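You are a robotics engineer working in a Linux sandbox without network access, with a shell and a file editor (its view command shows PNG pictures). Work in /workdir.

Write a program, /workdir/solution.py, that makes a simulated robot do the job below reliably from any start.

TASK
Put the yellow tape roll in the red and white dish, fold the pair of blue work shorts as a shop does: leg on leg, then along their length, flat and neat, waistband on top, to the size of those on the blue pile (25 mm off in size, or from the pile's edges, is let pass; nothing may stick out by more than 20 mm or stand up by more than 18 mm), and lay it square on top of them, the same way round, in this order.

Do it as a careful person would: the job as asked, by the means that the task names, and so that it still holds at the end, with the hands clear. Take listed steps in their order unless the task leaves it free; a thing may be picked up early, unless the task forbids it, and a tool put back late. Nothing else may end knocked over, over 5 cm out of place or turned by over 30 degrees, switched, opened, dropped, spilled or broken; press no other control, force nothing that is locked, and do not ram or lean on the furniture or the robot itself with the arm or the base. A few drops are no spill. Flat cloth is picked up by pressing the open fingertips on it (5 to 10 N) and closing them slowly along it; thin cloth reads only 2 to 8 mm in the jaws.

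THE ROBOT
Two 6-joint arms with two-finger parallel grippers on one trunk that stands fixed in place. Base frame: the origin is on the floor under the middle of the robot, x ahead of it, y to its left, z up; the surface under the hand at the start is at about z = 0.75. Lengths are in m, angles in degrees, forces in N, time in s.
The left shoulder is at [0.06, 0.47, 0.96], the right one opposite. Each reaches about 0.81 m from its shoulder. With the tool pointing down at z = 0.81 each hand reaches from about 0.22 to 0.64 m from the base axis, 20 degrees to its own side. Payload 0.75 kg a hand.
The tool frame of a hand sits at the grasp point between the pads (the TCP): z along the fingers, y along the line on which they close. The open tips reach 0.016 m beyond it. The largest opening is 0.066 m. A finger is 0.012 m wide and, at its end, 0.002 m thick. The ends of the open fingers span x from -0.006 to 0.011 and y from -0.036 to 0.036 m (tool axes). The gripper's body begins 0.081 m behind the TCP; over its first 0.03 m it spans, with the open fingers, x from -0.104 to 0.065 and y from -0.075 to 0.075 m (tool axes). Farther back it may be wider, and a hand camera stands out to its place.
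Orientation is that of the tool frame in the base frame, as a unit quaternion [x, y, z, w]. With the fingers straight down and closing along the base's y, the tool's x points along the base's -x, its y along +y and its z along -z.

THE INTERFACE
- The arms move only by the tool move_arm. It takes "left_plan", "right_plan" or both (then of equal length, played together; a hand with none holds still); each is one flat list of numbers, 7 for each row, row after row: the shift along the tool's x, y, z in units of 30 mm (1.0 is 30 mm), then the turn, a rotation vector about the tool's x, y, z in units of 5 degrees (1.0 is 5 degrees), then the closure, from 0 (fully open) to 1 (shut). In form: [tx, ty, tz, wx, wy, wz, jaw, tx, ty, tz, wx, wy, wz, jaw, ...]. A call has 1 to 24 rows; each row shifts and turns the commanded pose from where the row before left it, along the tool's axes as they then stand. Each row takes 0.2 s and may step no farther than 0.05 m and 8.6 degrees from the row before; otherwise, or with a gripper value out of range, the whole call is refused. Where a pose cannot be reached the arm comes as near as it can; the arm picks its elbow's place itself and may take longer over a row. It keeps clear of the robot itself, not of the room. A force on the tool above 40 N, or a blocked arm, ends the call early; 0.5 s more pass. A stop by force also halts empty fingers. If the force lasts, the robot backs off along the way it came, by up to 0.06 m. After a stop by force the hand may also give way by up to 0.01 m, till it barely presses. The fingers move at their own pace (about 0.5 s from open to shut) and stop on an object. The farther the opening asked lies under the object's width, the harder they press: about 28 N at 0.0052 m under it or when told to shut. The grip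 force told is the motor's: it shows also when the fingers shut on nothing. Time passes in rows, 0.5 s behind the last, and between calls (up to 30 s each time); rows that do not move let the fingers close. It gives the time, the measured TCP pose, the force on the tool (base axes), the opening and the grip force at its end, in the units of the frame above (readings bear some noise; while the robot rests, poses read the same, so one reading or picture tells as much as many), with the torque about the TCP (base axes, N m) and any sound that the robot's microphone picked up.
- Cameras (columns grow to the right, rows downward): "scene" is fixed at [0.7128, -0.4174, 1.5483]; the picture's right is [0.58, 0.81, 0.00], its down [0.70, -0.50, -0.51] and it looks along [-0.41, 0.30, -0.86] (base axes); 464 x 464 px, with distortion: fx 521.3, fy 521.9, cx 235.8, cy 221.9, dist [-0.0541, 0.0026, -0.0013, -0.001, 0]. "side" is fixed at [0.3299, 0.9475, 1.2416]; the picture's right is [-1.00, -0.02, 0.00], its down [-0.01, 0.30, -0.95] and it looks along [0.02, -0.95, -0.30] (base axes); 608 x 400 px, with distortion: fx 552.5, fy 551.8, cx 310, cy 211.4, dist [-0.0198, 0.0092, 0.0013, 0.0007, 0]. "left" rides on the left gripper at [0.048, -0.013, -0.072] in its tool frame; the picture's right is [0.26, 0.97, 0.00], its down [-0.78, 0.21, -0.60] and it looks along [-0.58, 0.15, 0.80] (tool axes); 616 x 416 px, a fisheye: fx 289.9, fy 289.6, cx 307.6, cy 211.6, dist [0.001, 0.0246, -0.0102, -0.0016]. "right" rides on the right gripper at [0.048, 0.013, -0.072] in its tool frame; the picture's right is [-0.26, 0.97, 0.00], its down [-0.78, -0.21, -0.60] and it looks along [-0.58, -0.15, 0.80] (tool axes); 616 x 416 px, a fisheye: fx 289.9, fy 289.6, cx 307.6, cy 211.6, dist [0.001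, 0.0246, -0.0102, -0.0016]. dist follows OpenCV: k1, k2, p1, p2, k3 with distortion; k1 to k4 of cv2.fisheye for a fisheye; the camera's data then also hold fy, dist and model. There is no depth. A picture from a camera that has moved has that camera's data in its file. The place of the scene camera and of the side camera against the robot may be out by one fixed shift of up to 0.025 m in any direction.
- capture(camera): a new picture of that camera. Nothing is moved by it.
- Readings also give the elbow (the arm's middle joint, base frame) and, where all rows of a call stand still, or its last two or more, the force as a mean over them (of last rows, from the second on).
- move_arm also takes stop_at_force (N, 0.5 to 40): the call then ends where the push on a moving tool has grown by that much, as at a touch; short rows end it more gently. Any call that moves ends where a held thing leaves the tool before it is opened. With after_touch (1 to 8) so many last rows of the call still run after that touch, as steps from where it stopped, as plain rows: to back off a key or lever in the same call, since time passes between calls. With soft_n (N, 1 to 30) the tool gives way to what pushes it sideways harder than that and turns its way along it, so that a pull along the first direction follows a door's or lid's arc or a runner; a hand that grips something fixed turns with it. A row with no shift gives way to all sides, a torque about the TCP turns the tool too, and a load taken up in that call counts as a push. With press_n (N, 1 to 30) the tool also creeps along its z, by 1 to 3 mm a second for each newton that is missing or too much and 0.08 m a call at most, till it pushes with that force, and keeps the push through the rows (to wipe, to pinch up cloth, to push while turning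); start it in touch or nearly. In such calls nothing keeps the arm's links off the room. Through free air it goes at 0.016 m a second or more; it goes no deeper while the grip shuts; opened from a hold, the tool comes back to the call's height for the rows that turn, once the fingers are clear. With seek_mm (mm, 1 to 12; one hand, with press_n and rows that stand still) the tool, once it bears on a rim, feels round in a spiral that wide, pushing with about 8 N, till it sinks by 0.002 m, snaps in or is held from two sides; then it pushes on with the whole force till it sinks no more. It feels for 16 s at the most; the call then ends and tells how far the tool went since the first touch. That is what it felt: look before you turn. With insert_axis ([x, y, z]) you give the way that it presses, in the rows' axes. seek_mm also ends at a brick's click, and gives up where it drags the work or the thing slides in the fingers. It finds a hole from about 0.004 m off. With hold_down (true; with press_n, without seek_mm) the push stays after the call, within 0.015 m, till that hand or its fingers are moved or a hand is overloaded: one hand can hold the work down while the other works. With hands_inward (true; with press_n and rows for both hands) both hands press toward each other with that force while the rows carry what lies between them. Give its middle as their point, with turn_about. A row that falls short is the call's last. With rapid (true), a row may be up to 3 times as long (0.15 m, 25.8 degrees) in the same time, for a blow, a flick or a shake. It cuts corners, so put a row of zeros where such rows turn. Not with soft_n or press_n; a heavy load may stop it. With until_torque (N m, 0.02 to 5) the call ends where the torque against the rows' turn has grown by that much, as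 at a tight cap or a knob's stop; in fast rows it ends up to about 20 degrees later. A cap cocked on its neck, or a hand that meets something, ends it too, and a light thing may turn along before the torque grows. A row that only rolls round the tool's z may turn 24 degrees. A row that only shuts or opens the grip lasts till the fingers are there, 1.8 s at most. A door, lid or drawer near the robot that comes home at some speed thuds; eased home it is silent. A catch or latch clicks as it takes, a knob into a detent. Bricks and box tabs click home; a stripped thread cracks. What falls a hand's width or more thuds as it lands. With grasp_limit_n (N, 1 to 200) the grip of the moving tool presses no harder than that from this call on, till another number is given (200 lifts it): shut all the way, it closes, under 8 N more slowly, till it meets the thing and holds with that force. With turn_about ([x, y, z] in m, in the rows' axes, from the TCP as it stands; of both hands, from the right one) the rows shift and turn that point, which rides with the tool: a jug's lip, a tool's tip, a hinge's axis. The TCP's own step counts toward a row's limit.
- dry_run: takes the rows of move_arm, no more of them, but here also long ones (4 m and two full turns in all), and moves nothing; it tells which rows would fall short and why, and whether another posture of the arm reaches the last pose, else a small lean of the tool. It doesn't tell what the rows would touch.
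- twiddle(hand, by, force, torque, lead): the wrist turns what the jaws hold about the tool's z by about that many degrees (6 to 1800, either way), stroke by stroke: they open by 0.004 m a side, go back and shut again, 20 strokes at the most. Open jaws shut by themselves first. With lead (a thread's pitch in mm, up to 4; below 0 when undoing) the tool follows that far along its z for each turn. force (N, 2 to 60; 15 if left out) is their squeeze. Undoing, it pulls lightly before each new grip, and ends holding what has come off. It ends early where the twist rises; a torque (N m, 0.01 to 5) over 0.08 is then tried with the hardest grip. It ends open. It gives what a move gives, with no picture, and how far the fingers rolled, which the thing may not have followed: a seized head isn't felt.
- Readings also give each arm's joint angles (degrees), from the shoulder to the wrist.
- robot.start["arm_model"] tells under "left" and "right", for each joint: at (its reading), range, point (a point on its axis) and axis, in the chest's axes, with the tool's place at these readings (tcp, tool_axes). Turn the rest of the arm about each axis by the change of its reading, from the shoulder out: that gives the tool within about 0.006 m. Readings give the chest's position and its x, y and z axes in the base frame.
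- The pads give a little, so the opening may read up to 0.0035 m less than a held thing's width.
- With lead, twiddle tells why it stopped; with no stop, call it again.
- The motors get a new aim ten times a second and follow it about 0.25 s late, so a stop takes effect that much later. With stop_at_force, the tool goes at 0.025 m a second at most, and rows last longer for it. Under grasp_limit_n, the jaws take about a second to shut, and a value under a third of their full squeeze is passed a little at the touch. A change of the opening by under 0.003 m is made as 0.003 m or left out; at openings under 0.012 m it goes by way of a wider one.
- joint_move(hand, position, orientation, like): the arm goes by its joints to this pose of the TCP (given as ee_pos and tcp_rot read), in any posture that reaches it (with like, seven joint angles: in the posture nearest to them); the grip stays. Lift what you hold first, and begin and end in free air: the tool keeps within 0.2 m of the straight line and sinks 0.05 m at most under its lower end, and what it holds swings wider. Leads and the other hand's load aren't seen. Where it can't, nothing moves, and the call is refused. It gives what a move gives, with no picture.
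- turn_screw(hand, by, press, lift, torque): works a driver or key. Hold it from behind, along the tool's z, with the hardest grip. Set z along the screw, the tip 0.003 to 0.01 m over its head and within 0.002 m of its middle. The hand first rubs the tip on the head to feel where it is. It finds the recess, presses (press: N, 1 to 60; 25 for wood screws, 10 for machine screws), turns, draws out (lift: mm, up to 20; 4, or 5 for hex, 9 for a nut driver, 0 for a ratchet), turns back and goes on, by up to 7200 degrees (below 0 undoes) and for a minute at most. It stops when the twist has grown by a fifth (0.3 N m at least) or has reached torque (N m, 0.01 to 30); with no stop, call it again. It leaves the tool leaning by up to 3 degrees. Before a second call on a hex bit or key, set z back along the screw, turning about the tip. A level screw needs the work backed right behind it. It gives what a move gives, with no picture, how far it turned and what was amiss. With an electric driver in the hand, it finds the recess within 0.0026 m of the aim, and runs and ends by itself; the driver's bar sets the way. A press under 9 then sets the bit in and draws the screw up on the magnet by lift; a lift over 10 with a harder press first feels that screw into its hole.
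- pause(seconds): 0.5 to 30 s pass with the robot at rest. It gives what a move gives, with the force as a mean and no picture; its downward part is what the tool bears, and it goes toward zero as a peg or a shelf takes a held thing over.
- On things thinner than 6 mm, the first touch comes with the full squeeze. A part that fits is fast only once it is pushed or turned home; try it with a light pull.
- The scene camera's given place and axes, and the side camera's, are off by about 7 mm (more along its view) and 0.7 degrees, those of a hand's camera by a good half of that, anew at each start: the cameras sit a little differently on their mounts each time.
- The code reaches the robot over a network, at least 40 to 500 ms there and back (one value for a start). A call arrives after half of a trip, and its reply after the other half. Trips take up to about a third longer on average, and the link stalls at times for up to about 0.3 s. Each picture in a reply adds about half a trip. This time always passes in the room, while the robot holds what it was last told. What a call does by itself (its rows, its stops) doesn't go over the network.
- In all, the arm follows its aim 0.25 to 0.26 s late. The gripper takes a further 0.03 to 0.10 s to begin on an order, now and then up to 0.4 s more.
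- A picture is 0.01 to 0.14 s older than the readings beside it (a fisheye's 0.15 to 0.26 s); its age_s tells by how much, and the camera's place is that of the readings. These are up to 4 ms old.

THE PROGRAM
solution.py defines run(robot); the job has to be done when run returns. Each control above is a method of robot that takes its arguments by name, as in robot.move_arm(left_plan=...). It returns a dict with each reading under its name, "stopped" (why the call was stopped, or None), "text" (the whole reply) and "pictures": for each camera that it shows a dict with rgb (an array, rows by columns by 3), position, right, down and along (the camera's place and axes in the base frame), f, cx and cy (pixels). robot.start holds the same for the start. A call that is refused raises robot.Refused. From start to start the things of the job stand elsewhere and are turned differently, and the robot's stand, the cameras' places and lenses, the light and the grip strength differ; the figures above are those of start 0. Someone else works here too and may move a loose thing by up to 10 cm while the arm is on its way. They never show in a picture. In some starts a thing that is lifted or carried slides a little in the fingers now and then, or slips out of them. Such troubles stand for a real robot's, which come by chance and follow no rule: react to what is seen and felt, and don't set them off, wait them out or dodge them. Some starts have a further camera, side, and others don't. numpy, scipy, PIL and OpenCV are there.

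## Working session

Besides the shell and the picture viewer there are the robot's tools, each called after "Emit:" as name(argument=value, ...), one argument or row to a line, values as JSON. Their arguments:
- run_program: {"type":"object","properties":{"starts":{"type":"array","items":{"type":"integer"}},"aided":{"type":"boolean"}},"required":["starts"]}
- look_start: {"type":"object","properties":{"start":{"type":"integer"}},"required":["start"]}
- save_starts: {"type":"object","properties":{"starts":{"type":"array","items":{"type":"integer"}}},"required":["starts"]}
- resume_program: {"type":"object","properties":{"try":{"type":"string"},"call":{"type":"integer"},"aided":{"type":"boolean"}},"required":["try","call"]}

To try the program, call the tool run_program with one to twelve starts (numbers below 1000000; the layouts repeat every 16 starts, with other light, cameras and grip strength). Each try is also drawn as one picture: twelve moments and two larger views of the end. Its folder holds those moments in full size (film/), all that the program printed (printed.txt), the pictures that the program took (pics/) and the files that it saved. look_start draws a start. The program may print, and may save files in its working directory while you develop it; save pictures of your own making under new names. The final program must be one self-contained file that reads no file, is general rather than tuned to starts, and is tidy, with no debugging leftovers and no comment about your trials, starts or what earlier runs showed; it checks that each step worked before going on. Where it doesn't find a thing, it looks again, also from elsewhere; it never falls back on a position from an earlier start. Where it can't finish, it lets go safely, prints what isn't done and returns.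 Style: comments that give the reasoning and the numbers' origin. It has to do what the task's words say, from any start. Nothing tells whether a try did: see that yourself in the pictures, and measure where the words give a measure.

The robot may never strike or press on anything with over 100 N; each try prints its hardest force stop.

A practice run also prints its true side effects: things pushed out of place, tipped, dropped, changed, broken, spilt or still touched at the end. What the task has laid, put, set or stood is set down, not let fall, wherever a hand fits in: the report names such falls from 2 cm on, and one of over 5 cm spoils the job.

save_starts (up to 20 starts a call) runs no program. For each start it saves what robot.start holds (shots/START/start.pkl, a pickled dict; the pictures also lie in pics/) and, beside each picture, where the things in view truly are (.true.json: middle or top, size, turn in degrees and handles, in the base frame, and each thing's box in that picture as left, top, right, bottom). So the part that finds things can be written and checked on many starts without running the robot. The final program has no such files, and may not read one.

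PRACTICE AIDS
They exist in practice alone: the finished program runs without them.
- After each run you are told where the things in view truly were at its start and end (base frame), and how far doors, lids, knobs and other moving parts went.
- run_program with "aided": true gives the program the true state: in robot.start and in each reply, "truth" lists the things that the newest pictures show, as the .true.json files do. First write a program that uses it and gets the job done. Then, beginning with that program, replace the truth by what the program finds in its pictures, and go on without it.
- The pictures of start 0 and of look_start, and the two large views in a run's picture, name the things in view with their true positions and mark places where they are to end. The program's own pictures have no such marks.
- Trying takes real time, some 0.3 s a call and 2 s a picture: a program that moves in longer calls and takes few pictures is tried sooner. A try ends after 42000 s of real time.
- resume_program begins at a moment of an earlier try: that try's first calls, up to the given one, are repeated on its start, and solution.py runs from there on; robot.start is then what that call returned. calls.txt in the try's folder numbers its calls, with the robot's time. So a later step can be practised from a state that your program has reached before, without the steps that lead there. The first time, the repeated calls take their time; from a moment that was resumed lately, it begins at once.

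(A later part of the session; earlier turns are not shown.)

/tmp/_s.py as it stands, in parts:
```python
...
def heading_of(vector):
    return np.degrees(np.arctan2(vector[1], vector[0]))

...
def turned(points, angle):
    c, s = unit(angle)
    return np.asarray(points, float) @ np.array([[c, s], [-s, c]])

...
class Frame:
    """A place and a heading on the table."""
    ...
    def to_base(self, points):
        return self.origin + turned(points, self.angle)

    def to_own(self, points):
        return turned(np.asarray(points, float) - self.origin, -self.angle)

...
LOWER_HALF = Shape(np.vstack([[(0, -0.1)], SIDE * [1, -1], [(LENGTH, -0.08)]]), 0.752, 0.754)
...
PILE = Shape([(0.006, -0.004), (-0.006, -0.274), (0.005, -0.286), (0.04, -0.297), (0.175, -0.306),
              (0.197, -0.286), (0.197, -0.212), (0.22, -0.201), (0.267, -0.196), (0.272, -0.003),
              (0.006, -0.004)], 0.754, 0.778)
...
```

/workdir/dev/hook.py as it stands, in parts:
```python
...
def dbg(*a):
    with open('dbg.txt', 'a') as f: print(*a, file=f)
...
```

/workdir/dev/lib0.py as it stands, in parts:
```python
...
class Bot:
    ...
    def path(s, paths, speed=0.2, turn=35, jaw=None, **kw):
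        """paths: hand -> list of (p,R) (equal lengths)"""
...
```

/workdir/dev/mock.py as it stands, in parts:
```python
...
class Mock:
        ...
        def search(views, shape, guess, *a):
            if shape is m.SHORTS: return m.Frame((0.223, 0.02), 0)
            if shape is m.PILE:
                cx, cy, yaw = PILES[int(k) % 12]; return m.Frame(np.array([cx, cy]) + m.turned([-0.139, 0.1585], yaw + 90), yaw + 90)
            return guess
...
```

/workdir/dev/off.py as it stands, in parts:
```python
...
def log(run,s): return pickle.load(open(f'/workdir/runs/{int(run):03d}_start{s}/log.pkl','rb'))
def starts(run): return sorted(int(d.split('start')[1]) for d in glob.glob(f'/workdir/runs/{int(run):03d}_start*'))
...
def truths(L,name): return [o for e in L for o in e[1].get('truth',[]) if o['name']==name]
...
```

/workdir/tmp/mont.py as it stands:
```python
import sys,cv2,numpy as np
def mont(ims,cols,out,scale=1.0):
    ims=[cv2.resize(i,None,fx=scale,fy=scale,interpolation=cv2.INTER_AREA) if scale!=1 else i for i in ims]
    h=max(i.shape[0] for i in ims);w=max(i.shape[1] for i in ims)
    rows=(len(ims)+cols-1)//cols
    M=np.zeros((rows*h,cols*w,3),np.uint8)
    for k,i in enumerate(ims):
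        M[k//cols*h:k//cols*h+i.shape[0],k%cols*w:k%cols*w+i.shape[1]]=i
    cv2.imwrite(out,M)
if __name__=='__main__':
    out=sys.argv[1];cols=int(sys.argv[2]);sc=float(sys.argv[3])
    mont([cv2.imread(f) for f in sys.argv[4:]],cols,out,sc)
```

Emit:
run_program(
  starts=[20,21,22,23,24,25,26,27,28,29,30,31],
  aided=true,
)

```text
start 20: the program ran to its end; ended at 171 s after 148 calls; force stops 0; side effects: none; picture: runs/017_start20/film.png
truly, at the start (base frame, m): yellow tape roll middle [0.529, -0.353, 0.759], turned -111.0 degrees; pocket dish top [0.298, -0.395, 0.758], turned -80.0 degrees; pair of blue work shorts middle [0.461, 0.02, 0.753], its own corners (two of the hem, then the upper outer ends) [[0.223, 0.337, 0.756], [0.223, -0.297, 0.756], [0.703, -0.178, 0.757], [0.702, 0.214, 0.761]], the middle of its top edge [0.703, 0.02, 0.752], 100% lying open; red and white dish middle [0.298, -0.395, 0.767], turned -80.0 degrees
truly, at the end (base frame, m): yellow tape roll middle [0.288, -0.395, 0.767], turned -109.0 degrees; pocket dish top [0.298, -0.395, 0.758], turned -79.0 degrees; pair of blue work shorts middle [0.37, 0.524, 0.79], its own corners (two of the hem, then the upper outer ends) [[0.388, 0.356, 0.758], [0.419, 0.341, 0.76], [0.537, 0.469, 0.785], [0.524, 0.479, 0.799]], the middle of its top edge [0.528, 0.664, 0.793], 33% lying open; folded pair of blue work shorts middle [0.386, 0.521, 0.774], turned -89.0 degrees; folded pair of blue work shorts middle [0.381, 0.515, 0.758], turned -91.0 degrees

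start 21: the program ran to its end; ended at 179 s after 150 calls; force stops 0; side effects: none; picture: runs/017_start21/film.png
truly, at the start (base frame, m): yellow tape roll middle [0.545, -0.309, 0.759], turned -59.0 degrees; pocket dish top [0.27, -0.401, 0.758], turned -105.0 degrees; pair of blue work shorts middle [0.461, 0.02, 0.753], its own corners (two of the hem, then the upper outer ends) [[0.223, 0.337, 0.756], [0.223, -0.297, 0.756], [0.703, -0.178, 0.757], [0.702, 0.214, 0.761]], the middle of its top edge [0.703, 0.02, 0.752], 100% lying open; red and white dish middle [0.27, -0.401, 0.767], turned -105.0 degrees
truly, at the end (base frame, m): yellow tape roll middle [0.264, -0.4, 0.767], turned -56.0 degrees; pocket dish top [0.271, -0.401, 0.758], turned -105.0 degrees; pair of blue work shorts middle [0.348, 0.545, 0.79], its own corners (two of the hem, then the upper outer ends) [[0.355, 0.368, 0.758], [0.42, 0.36, 0.78], [0.516, 0.502, 0.789], [0.517, 0.53, 0.796]], the middle of its top edge [0.495, 0.697, 0.785], 34% lying open; folded pair of blue work shorts middle [0.364, 0.53, 0.774], turned -84.0 degrees; folded pair of blue work shorts middle [0.359, 0.523, 0.758], turned -86.0 degrees

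start 22: the program ran to its end; ended at 201 s after 147 calls; force stops 0; side effects: none; picture: runs/017_start22/film.png
truly, at the start (base frame, m): yellow tape roll middle [0.515, -0.305, 0.759], turned -96.0 degrees; pocket dish top [0.28, -0.403, 0.758], turned -98.0 degrees; pair of blue work shorts middle [0.461, 0.02, 0.753], its own corners (two of the hem, then the upper outer ends) [[0.223, 0.337, 0.756], [0.223, -0.297, 0.756], [0.703, -0.178, 0.757], [0.702, 0.215, 0.761]], the middle of its top edge [0.703, 0.02, 0.752], 100% lying open; red and white dish middle [0.28, -0.403, 0.767], turned -98.0 degrees
truly, at the end (base frame, m): yellow tape roll middle [0.278, -0.406, 0.767], turned -93.0 degrees; pocket dish top [0.28, -0.403, 0.758], turned -98.0 degrees; pair of blue work shorts middle [0.348, 0.55, 0.791], its own corners (two of the hem, then the upper outer ends) [[0.388, 0.379, 0.769], [0.407, 0.369, 0.784], [0.51, 0.498, 0.786], [0.49, 0.488, 0.804]], the middle of its top edge [0.499, 0.68, 0.802], 32% lying open; folded pair of blue work shorts middle [0.373, 0.54, 0.774], turned -89.0 degrees; folded pair of blue work shorts middle [0.367, 0.533, 0.758], turned -92.0 degrees

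start 23: the program ran to its end; ended at 190 s after 148 calls; force stops 0; side effects: none; picture: runs/017_start23/film.png
truly, at the start (base frame, m): yellow tape roll middle [0.46, -0.39, 0.759], turned -86.0 degrees; pocket dish top [0.28, -0.411, 0.758], turned -102.0 degrees; pair of blue work shorts middle [0.461, 0.02, 0.753], its own corners (two of the hem, then the upper outer ends) [[0.223, 0.337, 0.756], [0.223, -0.297, 0.756], [0.703, -0.178, 0.757], [0.702, 0.214, 0.761]], the middle of its top edge [0.703, 0.02, 0.752], 100% lying open; red and white dish middle [0.28, -0.411, 0.767], turned -102.0 degrees
truly, at the end (base frame, m): yellow tape roll middle [0.277, -0.415, 0.767], turned -81.0 degrees; pocket dish top [0.28, -0.411, 0.758], turned -102.0 degrees; pair of blue work shorts middle [0.325, 0.56, 0.79], its own corners (two of the hem, then the upper outer ends) [[0.339, 0.387, 0.762], [0.389, 0.379, 0.781], [0.479, 0.488, 0.789], [0.474, 0.507, 0.801]], the middle of its top edge [0.491, 0.683, 0.787], 33% lying open; folded pair of blue work shorts middle [0.352, 0.547, 0.774], turned -89.0 degrees; folded pair of blue work shorts middle [0.347, 0.541, 0.758], turned -92.0 degrees

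start 24: the program ran to its end; ended at 187 s after 147 calls; force stops 0; side effects: none; picture: runs/017_start24/film.png
truly, at the start (base frame, m): yellow tape roll middle [0.447, -0.381, 0.759], turned -121.0 degrees; pocket dish top [0.267, -0.413, 0.758], turned -102.0 degrees; pair of blue work shorts middle [0.461, 0.02, 0.753], its own corners (two of the hem, then the upper outer ends) [[0.223, 0.337, 0.756], [0.223, -0.297, 0.756], [0.703, -0.178, 0.757], [0.702, 0.214, 0.761]], the middle of its top edge [0.703, 0.02, 0.752], 100% lying open; red and white dish middle [0.267, -0.413, 0.767], turned -102.0 degrees
truly, at the end (base frame, m): yellow tape roll middle [0.263, -0.418, 0.767], turned -118.0 degrees; pocket dish top [0.267, -0.413, 0.758], turned -102.0 degrees; pair of blue work shorts middle [0.425, 0.533, 0.793], its own corners (two of the hem, then the upper outer ends) [[0.417, 0.358, 0.751], [0.501, 0.414, 0.755], [0.6, 0.501, 0.774], [0.493, 0.4, 0.788]], the middle of its top edge [0.571, 0.574, 0.8], 33% lying open; folded pair of blue work shorts middle [0.403, 0.535, 0.774], turned -89.0 degrees; folded pair of blue work shorts middle [0.41, 0.52, 0.758], turned -93.0 degrees

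start 25: the program ran to its end; ended at 183 s after 148 calls; force stops 0; side effects: none; picture: runs/017_start25/film.png
truly, at the start (base frame, m): yellow tape roll middle [0.459, -0.309, 0.759], turned -74.0 degrees; pocket dish top [0.3, -0.409, 0.758], turned -96.0 degrees; pair of blue work shorts middle [0.461, 0.02, 0.753], its own corners (two of the hem, then the upper outer ends) [[0.223, 0.337, 0.756], [0.223, -0.297, 0.756], [0.703, -0.178, 0.757], [0.702, 0.215, 0.761]], the middle of its top edge [0.703, 0.02, 0.752], 100% lying open; red and white dish middle [0.3, -0.409, 0.767], turned -96.0 degrees
truly, at the end (base frame, m): yellow tape roll middle [0.297, -0.41, 0.767], turned -70.0 degrees; pocket dish top [0.3, -0.409, 0.758], turned -96.0 degrees; pair of blue work shorts middle [0.338, 0.55, 0.79], its own corners (two of the hem, then the upper outer ends) [[0.365, 0.372, 0.777], [0.401, 0.372, 0.782], [0.494, 0.477, 0.788], [0.483, 0.486, 0.801]], the middle of its top edge [0.504, 0.67, 0.791], 32% lying open; folded pair of blue work shorts middle [0.362, 0.539, 0.774], turned -89.0 degrees; folded pair of blue work shorts middle [0.356, 0.532, 0.758], turned -92.0 degrees

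start 26: the program ran to its end; ended at 169 s after 146 calls; force stops 0; side effects: none; picture: runs/017_start26/film.png
truly, at the start (base frame, m): yellow tape roll middle [0.472, -0.365, 0.759], turned -118.0 degrees; pocket dish top [0.277, -0.418, 0.758], turned -84.0 degrees; pair of blue work shorts middle [0.461, 0.02, 0.753], its own corners (two of the hem, then the upper outer ends) [[0.223, 0.337, 0.756], [0.223, -0.297, 0.756], [0.703, -0.178, 0.757], [0.702, 0.215, 0.761]], the middle of its top edge [0.703, 0.02, 0.752], 100% lying open; red and white dish middle [0.277, -0.418, 0.767], turned -84.0 degrees
truly, at the end (base frame, m): yellow tape roll middle [0.277, -0.42, 0.767], turned -117.0 degrees; pocket dish top [0.277, -0.418, 0.758], turned -84.0 degrees; pair of blue work shorts middle [0.453, 0.537, 0.791], its own corners (two of the hem, then the upper outer ends) [[0.468, 0.357, 0.786], [0.517, 0.357, 0.787], [0.605, 0.463, 0.786], [0.602, 0.489, 0.799]], the middle of its top edge [0.612, 0.661, 0.789], 32% lying open; folded pair of blue work shorts middle [0.463, 0.52, 0.774], turned -90.0 degrees; folded pair of blue work shorts middle [0.457, 0.513, 0.758], turned -92.0 degrees

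start 27: the program ran to its end; ended at 188 s after 147 calls; force stops 0; side effects: none; picture: runs/017_start27/film.png
truly, at the start (base frame, m): yellow tape roll middle [0.499, -0.321, 0.759], turned -73.0 degrees; pocket dish top [0.301, -0.389, 0.758], turned -126.0 degrees; pair of blue work shorts middle [0.461, 0.02, 0.753], its own corners (two of the hem, then the upper outer ends) [[0.223, 0.337, 0.756], [0.223, -0.297, 0.756], [0.703, -0.178, 0.757], [0.702, 0.214, 0.761]], the middle of its top edge [0.703, 0.02, 0.752], 100% lying open; red and white dish middle [0.301, -0.389, 0.767], turned -126.0 degrees
truly, at the end (base frame, m): yellow tape roll middle [0.299, -0.389, 0.767], turned -71.0 degrees; pocket dish top [0.301, -0.389, 0.758], turned -126.0 degrees; pair of blue work shorts middle [0.442, 0.551, 0.791], its own corners (two of the hem, then the upper outer ends) [[0.481, 0.375, 0.782], [0.506, 0.376, 0.778], [0.596, 0.471, 0.787], [0.579, 0.48, 0.802]], the middle of its top edge [0.611, 0.665, 0.794], 32% lying open; folded pair of blue work shorts middle [0.453, 0.536, 0.774], turned -94.0 degrees; folded pair of blue work shorts middle [0.448, 0.53, 0.758], turned -96.0 degrees

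start 28: the program ran to its end; ended at 197 s after 148 calls; force stops 0; side effects: none; picture: runs/017_start28/film.png
truly, at the start (base frame, m): yellow tape roll middle [0.495, -0.333, 0.759], turned -98.0 degrees; pocket dish top [0.279, -0.415, 0.758], turned -112.0 degrees; pair of blue work shorts middle [0.461, 0.02, 0.753], its own corners (two of the hem, then the upper outer ends) [[0.223, 0.337, 0.756], [0.223, -0.297, 0.756], [0.703, -0.178, 0.757], [0.702, 0.215, 0.761]], the middle of its top edge [0.703, 0.02, 0.752], 100% lying open; red and white dish middle [0.279, -0.415, 0.767], turned -112.0 degrees
truly, at the end (base frame, m): yellow tape roll middle [0.278, -0.418, 0.767], turned -100.0 degrees; pocket dish top [0.279, -0.415, 0.758], turned -112.0 degrees; pair of blue work shorts middle [0.361, 0.521, 0.79], its own corners (two of the hem, then the upper outer ends) [[0.375, 0.347, 0.753], [0.408, 0.335, 0.774], [0.525, 0.468, 0.787], [0.516, 0.471, 0.799]], the middle of its top edge [0.524, 0.659, 0.794], 33% lying open; folded pair of blue work shorts middle [0.376, 0.515, 0.774], turned -90.0 degrees; folded pair of blue work shorts middle [0.371, 0.509, 0.758], turned -93.0 degrees

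start 29: the program ran to its end; ended at 189 s after 146 calls; force stops 0; side effects: none; picture: runs/017_start29/film.png
truly, at the start (base frame, m): yellow tape roll middle [0.482, -0.406, 0.759], turned -99.0 degrees; pocket dish top [0.315, -0.411, 0.758], turned -88.0 degrees; pair of blue work shorts middle [0.461, 0.02, 0.753], its own corners (two of the hem, then the upper outer ends) [[0.223, 0.337, 0.756], [0.223, -0.297, 0.756], [0.703, -0.178, 0.757], [0.702, 0.215, 0.761]], the middle of its top edge [0.703, 0.02, 0.752], 100% lying open; red and white dish middle [0.315, -0.411, 0.767], turned -88.0 degrees
truly, at the end (base frame, m): yellow tape roll middle [0.309, -0.413, 0.767], turned -92.0 degrees; pocket dish top [0.315, -0.411, 0.758], turned -88.0 degrees; pair of blue work shorts middle [0.365, 0.542, 0.79], its own corners (two of the hem, then the upper outer ends) [[0.405, 0.37, 0.768], [0.424, 0.364, 0.771], [0.525, 0.48, 0.781], [0.512, 0.48, 0.795]], the middle of its top edge [0.526, 0.669, 0.798], 32% lying open; folded pair of blue work shorts middle [0.37, 0.538, 0.774], turned -85.0 degrees; folded pair of blue work shorts middle [0.379, 0.521, 0.758], turned -91.0 degrees

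start 30: the program ran to its end; ended at 236 s after 156 calls; force stops 0; side effects: none; picture: runs/017_start30/film.png
truly, at the start (base frame, m): yellow tape roll middle [0.553, -0.302, 0.759], turned -74.0 degrees; pocket dish top [0.286, -0.391, 0.758], turned -97.0 degrees; pair of blue work shorts middle [0.461, 0.02, 0.753], its own corners (two of the hem, then the upper outer ends) [[0.223, 0.337, 0.756], [0.223, -0.297, 0.756], [0.703, -0.178, 0.757], [0.702, 0.214, 0.761]], the middle of its top edge [0.703, 0.02, 0.752], 100% lying open; red and white dish middle [0.286, -0.391, 0.767], turned -97.0 degrees
truly, at the end (base frame, m): yellow tape roll middle [0.285, -0.392, 0.767], turned -75.0 degrees; pocket dish top [0.286, -0.391, 0.758], turned -97.0 degrees; pair of blue work shorts middle [0.478, 0.551, 0.79], its own corners (two of the hem, then the upper outer ends) [[0.534, 0.362, 0.771], [0.584, 0.394, 0.784], [0.63, 0.513, 0.784], [0.63, 0.497, 0.795]], the middle of its top edge [0.617, 0.693, 0.803], 33% lying open; folded pair of blue work shorts middle [0.489, 0.53, 0.774], turned -84.0 degrees; folded pair of blue work shorts middle [0.485, 0.524, 0.758], turned -87.0 degrees

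start 31: the program ran to its end; ended at 215 s after 147 calls; force stops 0; side effects: none; picture: runs/017_start31/film.png
truly, at the start (base frame, m): yellow tape roll middle [0.499, -0.348, 0.759], turned -62.0 degrees; pocket dish top [0.313, -0.381, 0.758], turned -99.0 degrees; pair of blue work shorts middle [0.461, 0.02, 0.753], its own corners (two of the hem, then the upper outer ends) [[0.223, 0.337, 0.756], [0.223, -0.297, 0.756], [0.703, -0.178, 0.757], [0.702, 0.214, 0.761]], the middle of its top edge [0.703, 0.02, 0.752], 100% lying open; red and white dish middle [0.313, -0.381, 0.767], turned -99.0 degrees
truly, at the end (base frame, m): yellow tape roll middle [0.309, -0.38, 0.767], turned -58.0 degrees; pocket dish top [0.313, -0.381, 0.758], turned -99.0 degrees; pair of blue work shorts middle [0.433, 0.528, 0.79], its own corners (two of the hem, then the upper outer ends) [[0.473, 0.35, 0.775], [0.507, 0.361, 0.78], [0.605, 0.489, 0.777], [0.58, 0.468, 0.797]], the middle of its top edge [0.583, 0.66, 0.807], 33% lying open; folded pair of blue work shorts middle [0.438, 0.523, 0.774], turned -84.0 degrees; folded pair of blue work shorts middle [0.437, 0.513, 0.758], turned -88.0 degrees
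```

```bash
cd /workdir; N=440 python tmp/rect.py tmp/a.png 4 17 all "left end" 0.795 0.42 0.53 0.25
```

```text
(no output)
```

View /workdir/tmp/a.png

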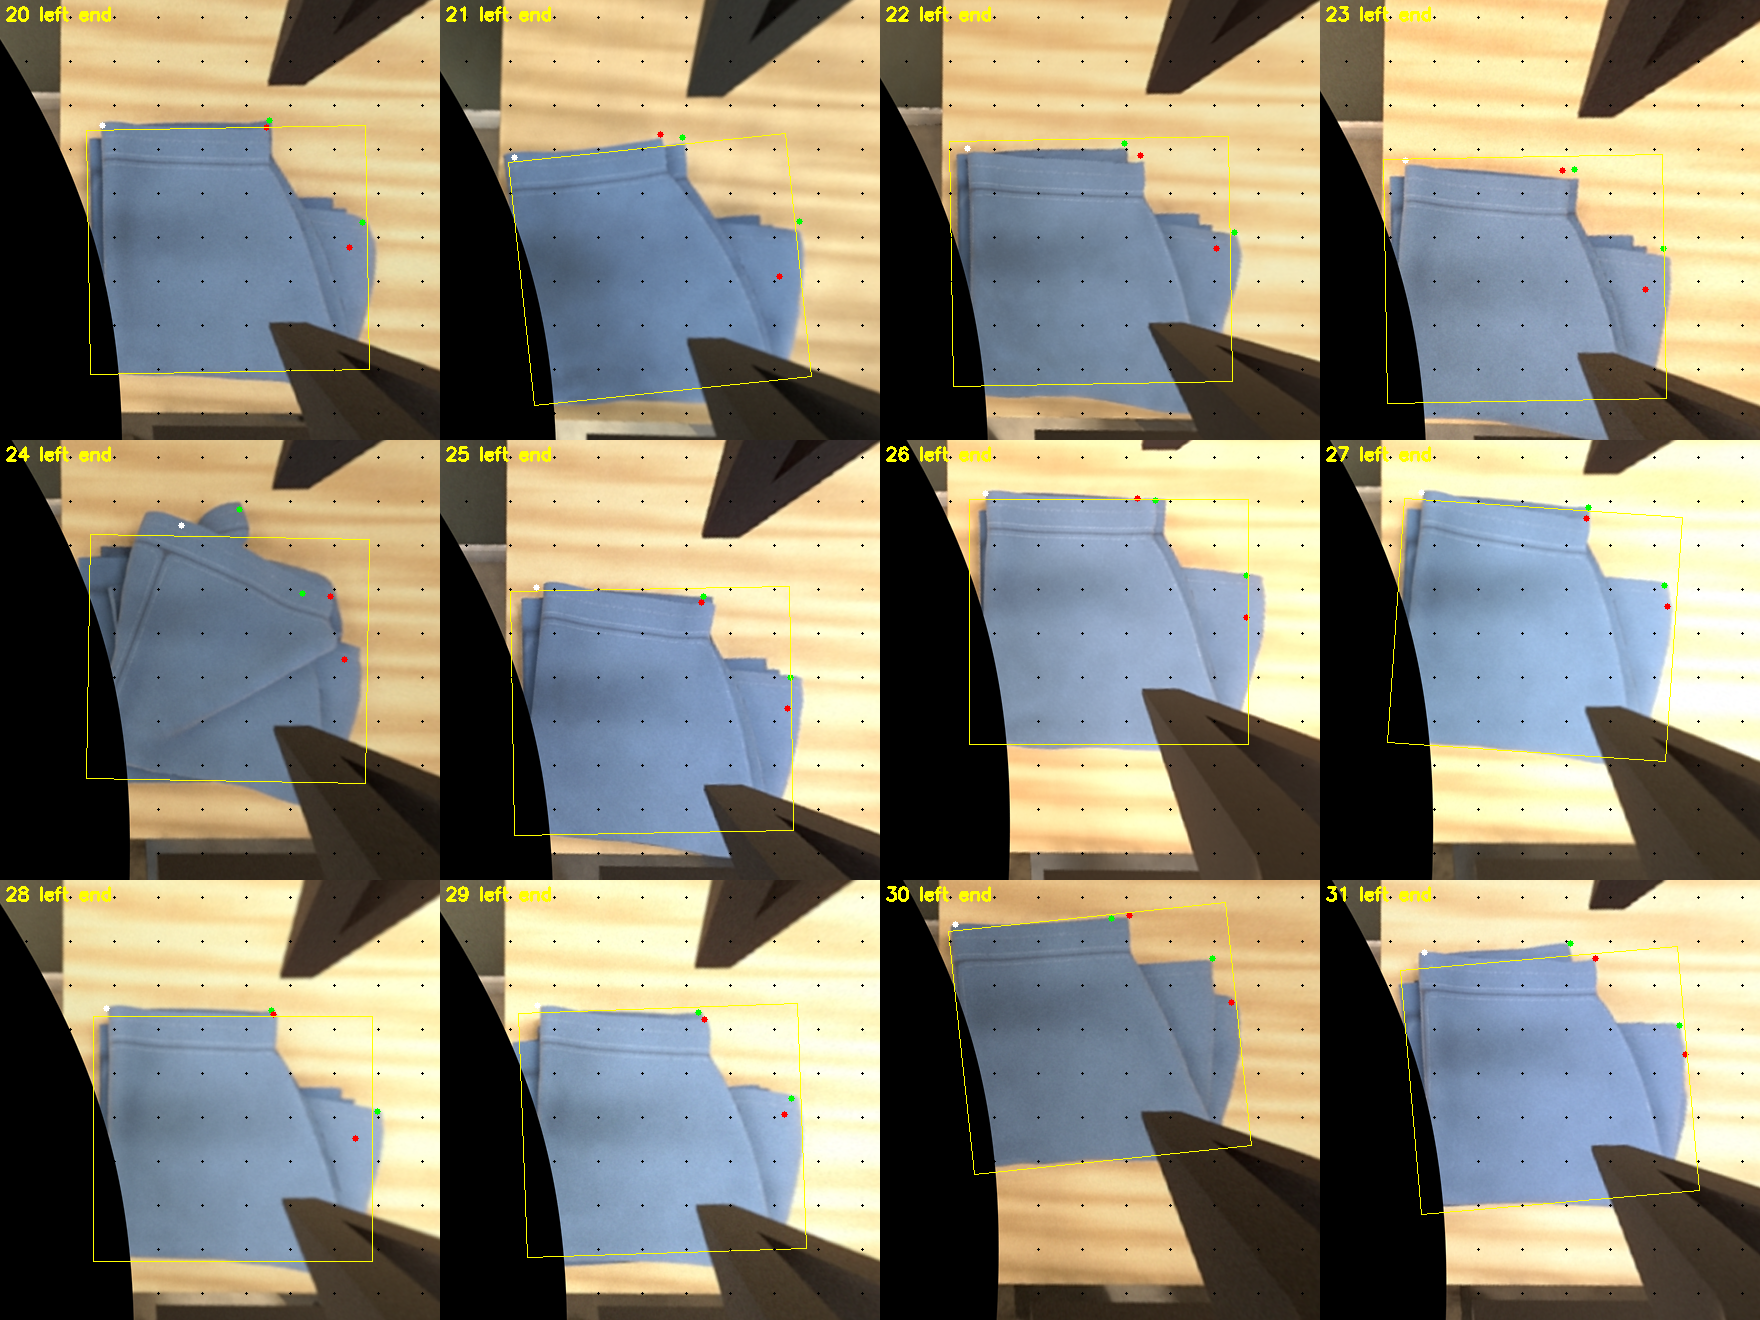

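```bash
cd /workdir; cat > tmp/fin.py <<'P'
# usage: fin.py run : final state in the pile's frame (mm), heights along the way
import sys,re; sys.path.insert(0,'dev')
from off import *
run=int(sys.argv[1]); mm=lambda a:np.round(np.array(a)*1000).astype(int).tolist()
for s in starts(run):
    try: L=log(run,s)
    except Exception: print(s,'no log'); continue
    txt=open(f'runs/{run:03d}_start{s}/dbg.txt').read()
    S=[(e[0].split()[2].split(':')[0],o) for e in L if e[0].startswith('cap') for o in e[1].get('truth',[]) if o['name'].startswith('pair')]
    P=[o for o in truths(L,'folded pair of blue work shorts') if o['centre'][2]>0.77]
    fr=lambda o:Frame(np.array(o['centre'][:2])+turned([-0.139,0.1585],o['yaw']+90),o['yaw']+90)
    p0,p=fr(P[0]),fr(P[-1]); o=S[-1][1]
    m=re.findall(r"fit PILE guess .*? -> \[ *([\d.]+) +([\d.]+) *\] (-?[\d.]+) seen [\d.]+ left",txt)
    f=Frame(list(map(float,m[-1][:2])),float(m[-1][2]))
    var=re.search('variant(.*)',txt); 
    print('==',s,var.group(1) if var else '','pile moved',mm(np.array(P[-1]['centre'][:2])-P[0]['centre'][:2]),P[-1]['yaw']-P[0]['yaw'],'fit err',mm(p0.to_own(f.to_base((0.139,-0.158)))-(0.139,-0.158)),'%.1f'%(f.angle-p0.angle), 'FAILED '+txt.strip().split('\n')[-1] if 'Traceback' in txt else '')
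    own=lambda q:mm(np.r_[p.to_own(q[:2]),q[2]-0.782])
    print('   ext',[own(q) for q in o['corners']],'hemL,R',*[own(q) for q in o['own_corners'][:2]],'waistR,L',*[own(q) for q in o['own_corners'][2:]],'neck',own(o['neck']))
    seq=[]
    for t,o in S:
        if t in('released','find_strip'): x='%s %d/%d'%(t[:6],*mm([o['own_corners'][3][2]-0.75,o['top_z']-0.75]))
        elif t in('placed','end') or t.startswith('pat'): x='%s %d/%d'%(t,*mm([o['own_corners'][3][2]-0.782,o['top_z']-0.782]))
        else: continue
        if x not in seq: seq.append(x)
    print('   ',', '.join(seq))
P
python tmp/fin.py 17
```

```text
== 20  4 54 0.03 0.024 True pile moved [0, 0] 0.0 fit err [0, 6] 0.2 
   ext [[169, -339, -22], [283, -18, 11], [20, -13, 16], [-5, -294, 9]] hemL,R [138, -324, -24] [169, -339, -22] waistR,L [289, -213, 3] [276, -203, 17] neck [283, -18, 11]
    releas 19/39, find_s 18/39, placed 19/35, pat_waist 16/35, pat_corner 16/27, pat_far 16/27, pat_mid 17/27, pat_seam 17/27, end 17/27
== 21  5 52 0.02 0.0 False pile moved [0, 0] 0.0 fit err [0, 11] -0.7 
   ext [[177, -333, -2], [286, 2, 9], [13, -9, 10], [-13, -288, 5]] hemL,R [113, -319, -24] [177, -333, -2] waistR,L [287, -202, 7] [291, -174, 14] neck [287, -6, 3]
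    releas 19/45, find_s 19/42, placed 17/37, pat_waist 14/37, pat_corner 14/29, pat_far 14/29, pat_mid 14/26, pat_seam 14/26, end 14/26
== 22  6 52 0.024 0.014 True pile moved [0, 0] 0.0 fit err [-3, -1] 0.1 
   ext [[268, -17, 11], [12, -10, 17], [-14, -288, -5], [170, -330, 2]] hemL,R [151, -320, -13] [170, -330, 2] waistR,L [275, -203, 4] [255, -213, 22] neck [267, -21, 20]
    releas 26/39, find_s 20/37, placed 26/42, pat_waist 20/42, pat_corner 21/29, pat_far 21/28, pat_mid 22/29, pat_seam 22/28, end 22/28
== 23  7 54 0.03 0.024 False pile moved [-1, 0] 0.0 fit err [-4, 2] -0.1 
   ext [[279, -22, 15], [15, 4, 17], [-28, -274, -1], [173, -327, -1]] hemL,R [123, -318, -20] [173, -327, -1] waistR,L [265, -220, 7] [260, -201, 19] neck [280, -25, 5]
    releas 21/34, find_s 17/23, placed 18/37, pat_waist 19/37, pat_corner 19/25, pat_far 19/25, pat_mid 19/25, pat_seam 19/25, end 19/25
== 24  8 52 0.02 0.0 True pile moved [-18, 14] 2.0 fit err [9, 1] -0.6 
   ext [[324, -83, -6], [46, -24, 11], [-23, -276, 4], [248, -300, -21]] hemL,R [150, -336, -31] [235, -281, -27] waistR,L [335, -196, -8] [227, -295, 6] neck [308, -122, 18]
    releas 22/54, find_s 21/54, placed 10/37, pat_waist 6/37, pat_corner 6/37, pat_far 6/37, pat_mid 6/37, pat_seam 6/37, end 6/37
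== 25  9 52 0.024 0.014 False pile moved [0, 0] 0.0 fit err [1, 1] -0.6 
   ext [[283, -30, 9], [12, -5, 15], [-21, -272, -2], [175, -326, 0]] hemL,R [139, -326, -5] [175, -326, 0] waistR,L [270, -223, 6] [259, -214, 19] neck [283, -30, 9]
    releas 19/53, find_s 16/53, placed 20/34, pat_waist 19/34, pat_corner 19/27, pat_far 19/27, pat_mid 19/27, pat_seam 19/27, end 19/27
== 26  10 54 0.03 0.024 True pile moved [0, 0] 0.0 fit err [1, 2] 0.3 
   ext [[287, -11, 15], [24, 3, 16], [3, -279, 7], [193, -322, 5]] hemL,R [144, -322, 4] [193, -322, 5] waistR,L [281, -215, 4] [278, -190, 17] neck [288, -17, 7]
    releas 16/32, find_s 15/31, placed 20/37, pat_waist 17/37, pat_corner 17/35, pat_far 17/34, pat_mid 17/34, pat_seam 17/34, end 17/34
== 27  11 52 0.02 0.0 False pile moved [-1, 0] 0.0 fit err [3, 2] 0.1 
   ext [[288, -19, 12], [10, -13, 11], [-7, -265, 6], [203, -314, -4]] hemL,R [178, -317, 0] [203, -314, -4] waistR,L [286, -213, 5] [269, -206, 20] neck [288, -19, 12]
    releas 27/56, find_s 22/55, placed 24/35, pat_waist 21/35, pat_corner 21/27, pat_far 20/26, pat_mid 20/25, pat_seam 20/25, end 20/25
== 28  12 52 0.024 0.014 True pile moved [0, 0] 0.0 fit err [2, -1] -0.3 
   ext [[287, -14, 12], [21, -8, 16], [-13, -294, 10], [171, -338, -8]] hemL,R [138, -326, -29] [171, -338, -8] waistR,L [288, -205, 5] [279, -202, 17] neck [287, -14, 12]
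    releas 17/31, find_s 16/33, placed 18/35, pat_waist 17/35, pat_corner 17/28, pat_far 17/27, pat_mid 17/26, pat_seam 17/26, end 17/26
== 29  13 54 0.03 0.024 False pile moved [-15, 11] 3.0 fit err [-1, 1] 0.3 
   ext [[306, -42, 16], [40, -2, 18], [2, -286, -2], [178, -337, -11]] hemL,R [159, -329, -14] [178, -337, -11] waistR,L [288, -230, -1] [275, -229, 13] neck [306, -42, 16]
    releas 23/35, find_s 18/35, placed 17/35, pat_waist 14/35, pat_corner 14/25, pat_far 14/25, pat_mid 13/25, pat_seam 13/25, end 13/25
== 30  14 52 0.02 0.0 True pile moved [-1, 0] 0.0 fit err [-1, 5] -0.5 
   ext [[219, -304, 2], [283, -6, 14], [21, -2, 14], [12, -292, 3]] hemL,R [166, -330, -11] [219, -304, 2] waistR,L [277, -190, 2] [276, -206, 13] neck [283, -10, 21]
    releas 24/37, find_s 21/22, placed 14/37, pat_waist 12/37, pat_corner 12/27, pat_far 12/27, pat_mid 13/27, pat_seam 13/27, end 13/27
== 31  15 52 0.024 0.014 False pile moved [-4, 4] 1.0 fit err [2, 2] -0.3 
   ext [[191, -327, -2], [303, -35, 8], [25, -8, 11], [-5, -290, -2]] hemL,R [156, -334, -7] [191, -327, -2] waistR,L [302, -210, -5] [274, -228, 15] neck [298, -37, 25]
    releas 25/50, find_s 19/49, placed 21/35, pat_waist 15/34, pat_corner 15/27, pat_far 15/27, pat_mid 15/27, pat_seam 15/27, end 15/27
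```

```bash
cd /workdir; for s in 20 21 22 23 24 25 26 27 28 29 30 31; do echo -n "$s: "; grep -E "(pinch:.* (shut|grip)|take_waist.* shut|draw_round.* move|lay_flap.* move. . n=1|fold_along_length.* move|STOP|SHORT)" runs/017_start$s/dbg.txt | grep -v set_tape | awk '{n=$3; sub(/:.*/,"",n); w="";g=""; for(i=1;i<=NF;i++){if($i~/^w=/)w=substr($i,6); if($i~/^g=/)g=substr($i,3)}; x=""; if($0~/STOP/)x="!STOP"; if($0~/SHORT/)x="!SHORT"; if(n!=p) printf " [%s]",substr(n,1,6); p=n; printf " %s%d/%s%s",$5,w,g,x} END {print ""}'; done
```

```text
20:  [guess] 0.055]0/!SHORT 0.027]0/!SHORT 0.025]0/!SHORT 0.020/!SHORT [take_w] L31/19 [pinch] R239/0 R56/3 [draw_r] L31/19 R31/28 L31/19 R31/28 [pinch] L226/3!STOP R232/2!STOP L77/28 R71/25 [fold_a] L77/27 R71/25 L71/26 R62/23 L68/24 R62/23 R332/0
21:  [guess] 0.06]0/!SHORT 0.029]0/!SHORT 0.025]0/!SHORT 0.016]0/!SHORT [take_w] L32/7 [pinch] R47/5 R34/21 [draw_r] L32/7 R34/21 L31/6 R34/21 [pinch] L229/0!STOP R198/5!STOP L72/16 R112/21 L67/27 R112/21 [fold_a] L67/27 R77/25 L61/26 R67/23 L59/25 R67/21 R326/0
22:  [guess] 0.1715/!SHORT 0.016]0/!SHORT 0.03]3/!SHORT 0.019]0/!SHORT [take_w] L27/32 [pinch] R245/2 R36/33 [draw_r] L27/32 R34/33 L27/32 R34/33 [pinch] L226/4!STOP R240/0!STOP L87/32 R71/7 [fold_a] L83/32 R66/4 L75/29 R43/33 L68/27 R43/33 R332/0
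23:  [guess] 0.03]0/!SHORT 0.020/!SHORT 0.03]0/!SHORT 0.020/!SHORT [take_w] L30/33 [pinch] R41/10 R33/21 [draw_r] L30/33 R33/21 L26/33 R33/20 [pinch] L70/24 R78/20 L70/24 R78/20 [fold_a] L70/24 R78/19 L67/23 R63/18 L67/21 R63/18 R333/0
24:  [guess] 0.2310/!SHORT 0.019]0/!SHORT 0.005]0/!SHORT 0.015]0/!SHORT [take_w] L27/33 [pinch] R235/0 R31/33 [draw_r] L27/33 R31/33 L26/33 R31/33 [pinch] L236/0 R253/1 L87/11 R75/10 [fold_a] L82/9 R34/33 L75/6 R34/33 L75/7 R34/33 R333/0
25:  [guess] 0.03]0/!SHORT 0.024]0/!SHORT 0.03]0/!SHORT 0.021]0/!SHORT [take_w] L26/30 [pinch] R67/13 R38/31 [draw_r] L26/30 R35/31 L26/30 R35/31 [pinch] L77/32 R74/22 L77/31 R74/22 [fold_a] L77/31 R70/26 L67/31 R61/24 L67/31 R61/23 R330/0
26:  [guess] 0.0/!SHORT 0.019]2/!SHORT 0.03]0/!SHORT 0.023]0/!SHORT [take_w] L26/29 [touch] R460/0!SHORT [pinch] R332/1!SHORT R29/29 [draw_r] L26/29 R29/29 L26/29 R29/29 [pinch] L207/4 R251/3 L79/26 R81/26 [fold_a] L75/25 R73/24 L59/20 R64/21 L55/19 R64/20 R332/0
27:  [guess] 0.4/!SHORT 0.019]0/!SHORT 0.03]0/!SHORT 0.019]0/!SHORT [take_w] L25/20 [pinch] R36/20 R36/20 [draw_r] L25/19 R34/20 L25/20 R34/20 [pinch] L72/18 R110/20 L72/17 R110/20 [fold_a] L71/17 R108/19 L68/17 R70/11 L67/17 R70/12 R329/0
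28:  [guess] 0.03]0/!SHORT 0.021]0/!SHORT 0.025]0/!SHORT 0.019]0/!SHORT [take_w] L28/23 [pinch] R245/2 R37/23 [draw_r] L28/23 R37/23 L28/22 R37/23 [pinch] L239/0!STOP R214/3!STOP L81/9 R81/20 [fold_a] L77/8 R77/19 L74/8 R68/17 L74/7 R68/17 R329/0
29:  [guess] 0.005]0/!SHORT 0.018]0/!SHORT 0.03]0/!SHORT 0.016]0/!SHORT [take_w] L26/33 [pinch] R38/9 R35/21 [draw_r] L26/32 R32/20 L26/33 R32/20 [pinch] L80/18 R70/19 L74/25 R70/19 [fold_a] L74/24 R70/18 L67/22 R64/19 L67/22 R64/19 R333/0
30:  [guess] 0.2010/!SHORT 0.016]3/!SHORT 0.03]0/!SHORT 0.015]0/!SHORT [take_w] L29/33 [pinch] R238/0 R58/4 [draw_r] L29/32!SHORT R31/33!SHORT L29/33 R31/34 [pinch] L235/2 R230/2 L106/32 R53/6 R228/2 R70/6 [fold_a] L103/32 R65/4 L53/33 R41/33 L46/33 R41/33 R331/0
31:  [guess] 0.03]0/!SHORT 0.021]0/!SHORT 0.0/!SHORT 0.015]0/!SHORT [take_w] L32/8 [pinch] R46/7 R38/20 [draw_r] L32/9 R35/20 L32/9 R35/20 [pinch] L217/3!STOP R213/3!STOP L77/24 R73/22 L77/24 R73/23 [fold_a] L77/25 R73/22 L63/27 R59/19 L59/20 R59/20 R329/0
```

```bash
cd /workdir; cat > tmp/layers.py <<'P'
# left-minus-right corner offsets (du along the length, dv: + means short of the edge) at each stage, mm
import sys,re; sys.path.insert(0,'dev')
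from off import *
run=int(sys.argv[1]); mm=lambda a:np.round(np.array(a)*1000).astype(int).tolist()
for s in starts(run):
    L=log(run,s); txt=open(f'runs/{run:03d}_start{s}/dbg.txt').read()
    S=[(e[0].split()[2].split(':')[0],o) for e in L if e[0].startswith('cap') for o in e[1].get('truth',[]) if o['name'].startswith('pair')]
    out=[]
    for tag in ('draw_round','released','find_strip','fold2','placed'):
        os_=[o for t,o in S if t==tag]
        if not os_: continue
        C=np.array(os_[-1]['own_corners']); n=np.array(os_[-1]['neck'])
        if tag in('draw_round','released','find_strip'):
            a=heading_of(C[2]-C[1])-heading_of((0.48,0.119)); f=Frame(C[1][:2]-turned((0,-0.317),a),a)
            if tag=='draw_round':
                m=re.search(r"fit LOWER_HALF.*-> \[ *(-?[\d.]+) +(-?[\d.]+) *\] (-?[\d.]+)",txt); g=Frame(list(map(float,m.groups()[:2])),float(m.group(3)))
                out.append('fit err hem %s waist %s'%(mm(f.to_own(g.to_base((0,-0.317)))-(0,-0.317)),mm(f.to_own(g.to_base((0.48,-0.194)))-(0.48,-0.194)))); continue
            if tag=='find_strip': out.append('neck %s'%mm(f.to_own(n[:2])-(0.48,0)))
        else: a=heading_of(n-C[2])-90
        out.append('%s H%s W%s'%(tag[:5],mm(np.r_[turned(C[0][:2]-C[1][:2],-a),C[0][2]-C[1][2]]),mm(turned(C[3][:2]-C[2][:2],-a))))
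    print(s,' | '.join(out).replace(', ',','))
P
python tmp/layers.py 17; N=440 python tmp/rect.py tmp/a.png 4 17 all "right find_strip" 0.757 0.36 -0.14 0.2
```

```text
20 fit err hem [-4,5] waist [-2,-2] | relea H[26,29,31] W[-1,19] | neck [-3,0] | find_ H[17,4,17] W[0,17] | fold2 H[-51,43,0] W[-6,10] | place H[-30,17,-3] W[-10,11]
21 fit err hem [-7,-1] waist [-6,-5] | relea H[41,48,28] W[7,31] | neck [0,0] | find_ H[34,8,22] W[7,31] | fold2 H[-86,47,0] W[9,31] | place H[-64,15,-21] W[7,30]
22 fit err hem [4,-5] waist [5,-7] | relea H[31,51,33] W[-8,1] | neck [-3,-11] | find_ H[7,2,16] W[-7,-4] | fold2 H[-59,37,-1] W[-18,-10] | place H[-18,10,-16] W[-19,-7]
23 fit err hem [2,-2] waist [2,-4] | relea H[30,45,31] W[-5,24] | neck [-3,-1] | find_ H[17,8,19] W[-3,19] | fold2 H[-80,38,-1] W[-1,17] | place H[-50,5,-19] W[-4,19]
24 fit err hem [-1,2] waist [-1,0] | relea H[29,71,25] W[-12,11] | neck [-6,-3] | find_ H[8,12,25] W[-12,10] | fold2 H[-87,-35,0] W[-121,-116] | place H[-98,-23,-4] W[-131,-57]
25 fit err hem [-1,5] waist [1,-1] | relea H[24,63,21] W[-15,18] | neck [-2,-1] | find_ H[11,16,19] W[-14,13] | fold2 H[-59,17,-1] W[-7,7] | place H[-36,-1,-5] W[-9,10]
26 fit err hem [17,-3] waist [18,-5] | relea H[35,52,28] W[-3,22] | neck [-3,0] | find_ H[35,3,21] W[-1,19] | fold2 H[-58,0,-1] W[-1,26] | place H[-49,-2,-2] W[-4,28]
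27 fit err hem [-3,3] waist [-2,1] | relea H[15,81,6] W[-21,10] | neck [-6,-5] | find_ H[2,15,19] W[-20,6] | fold2 H[-59,36,0] W[-15,8] | place H[-25,-3,4] W[-18,9]
28 fit err hem [-2,0] waist [0,-5] | relea H[30,54,20] W[-5,10] | neck [-3,-1] | find_ H[18,9,22] W[-5,10] | fold2 H[-60,31,-3] W[-1,2] | place H[-33,12,-21] W[-6,4]
29 fit err hem [2,-5] waist [3,-8] | relea H[15,74,8] W[-12,9] | neck [-1,-6] | find_ H[10,11,21] W[-10,5] | fold2 H[-39,20,-1] W[-11,1] | place H[-19,6,-3] W[-13,2]
30 fit err hem [3,-8] waist [3,-9] | relea H[27,34,34] W[5,0] | neck [-2,-8] | find_ H[19,-18,18] W[6,-3] | fold2 H[-64,6,-2] W[-1,-15] | place H[-52,-27,-13] W[-1,-15]
31 fit err hem [-5,2] waist [-3,-3] | relea H[30,85,5] W[-11,5] | neck [-3,-10] | find_ H[5,9,20] W[-10,0] | fold2 H[-38,2,-1] W[-19,-15] | place H[-35,-7,-6] W[-26,-15]
```

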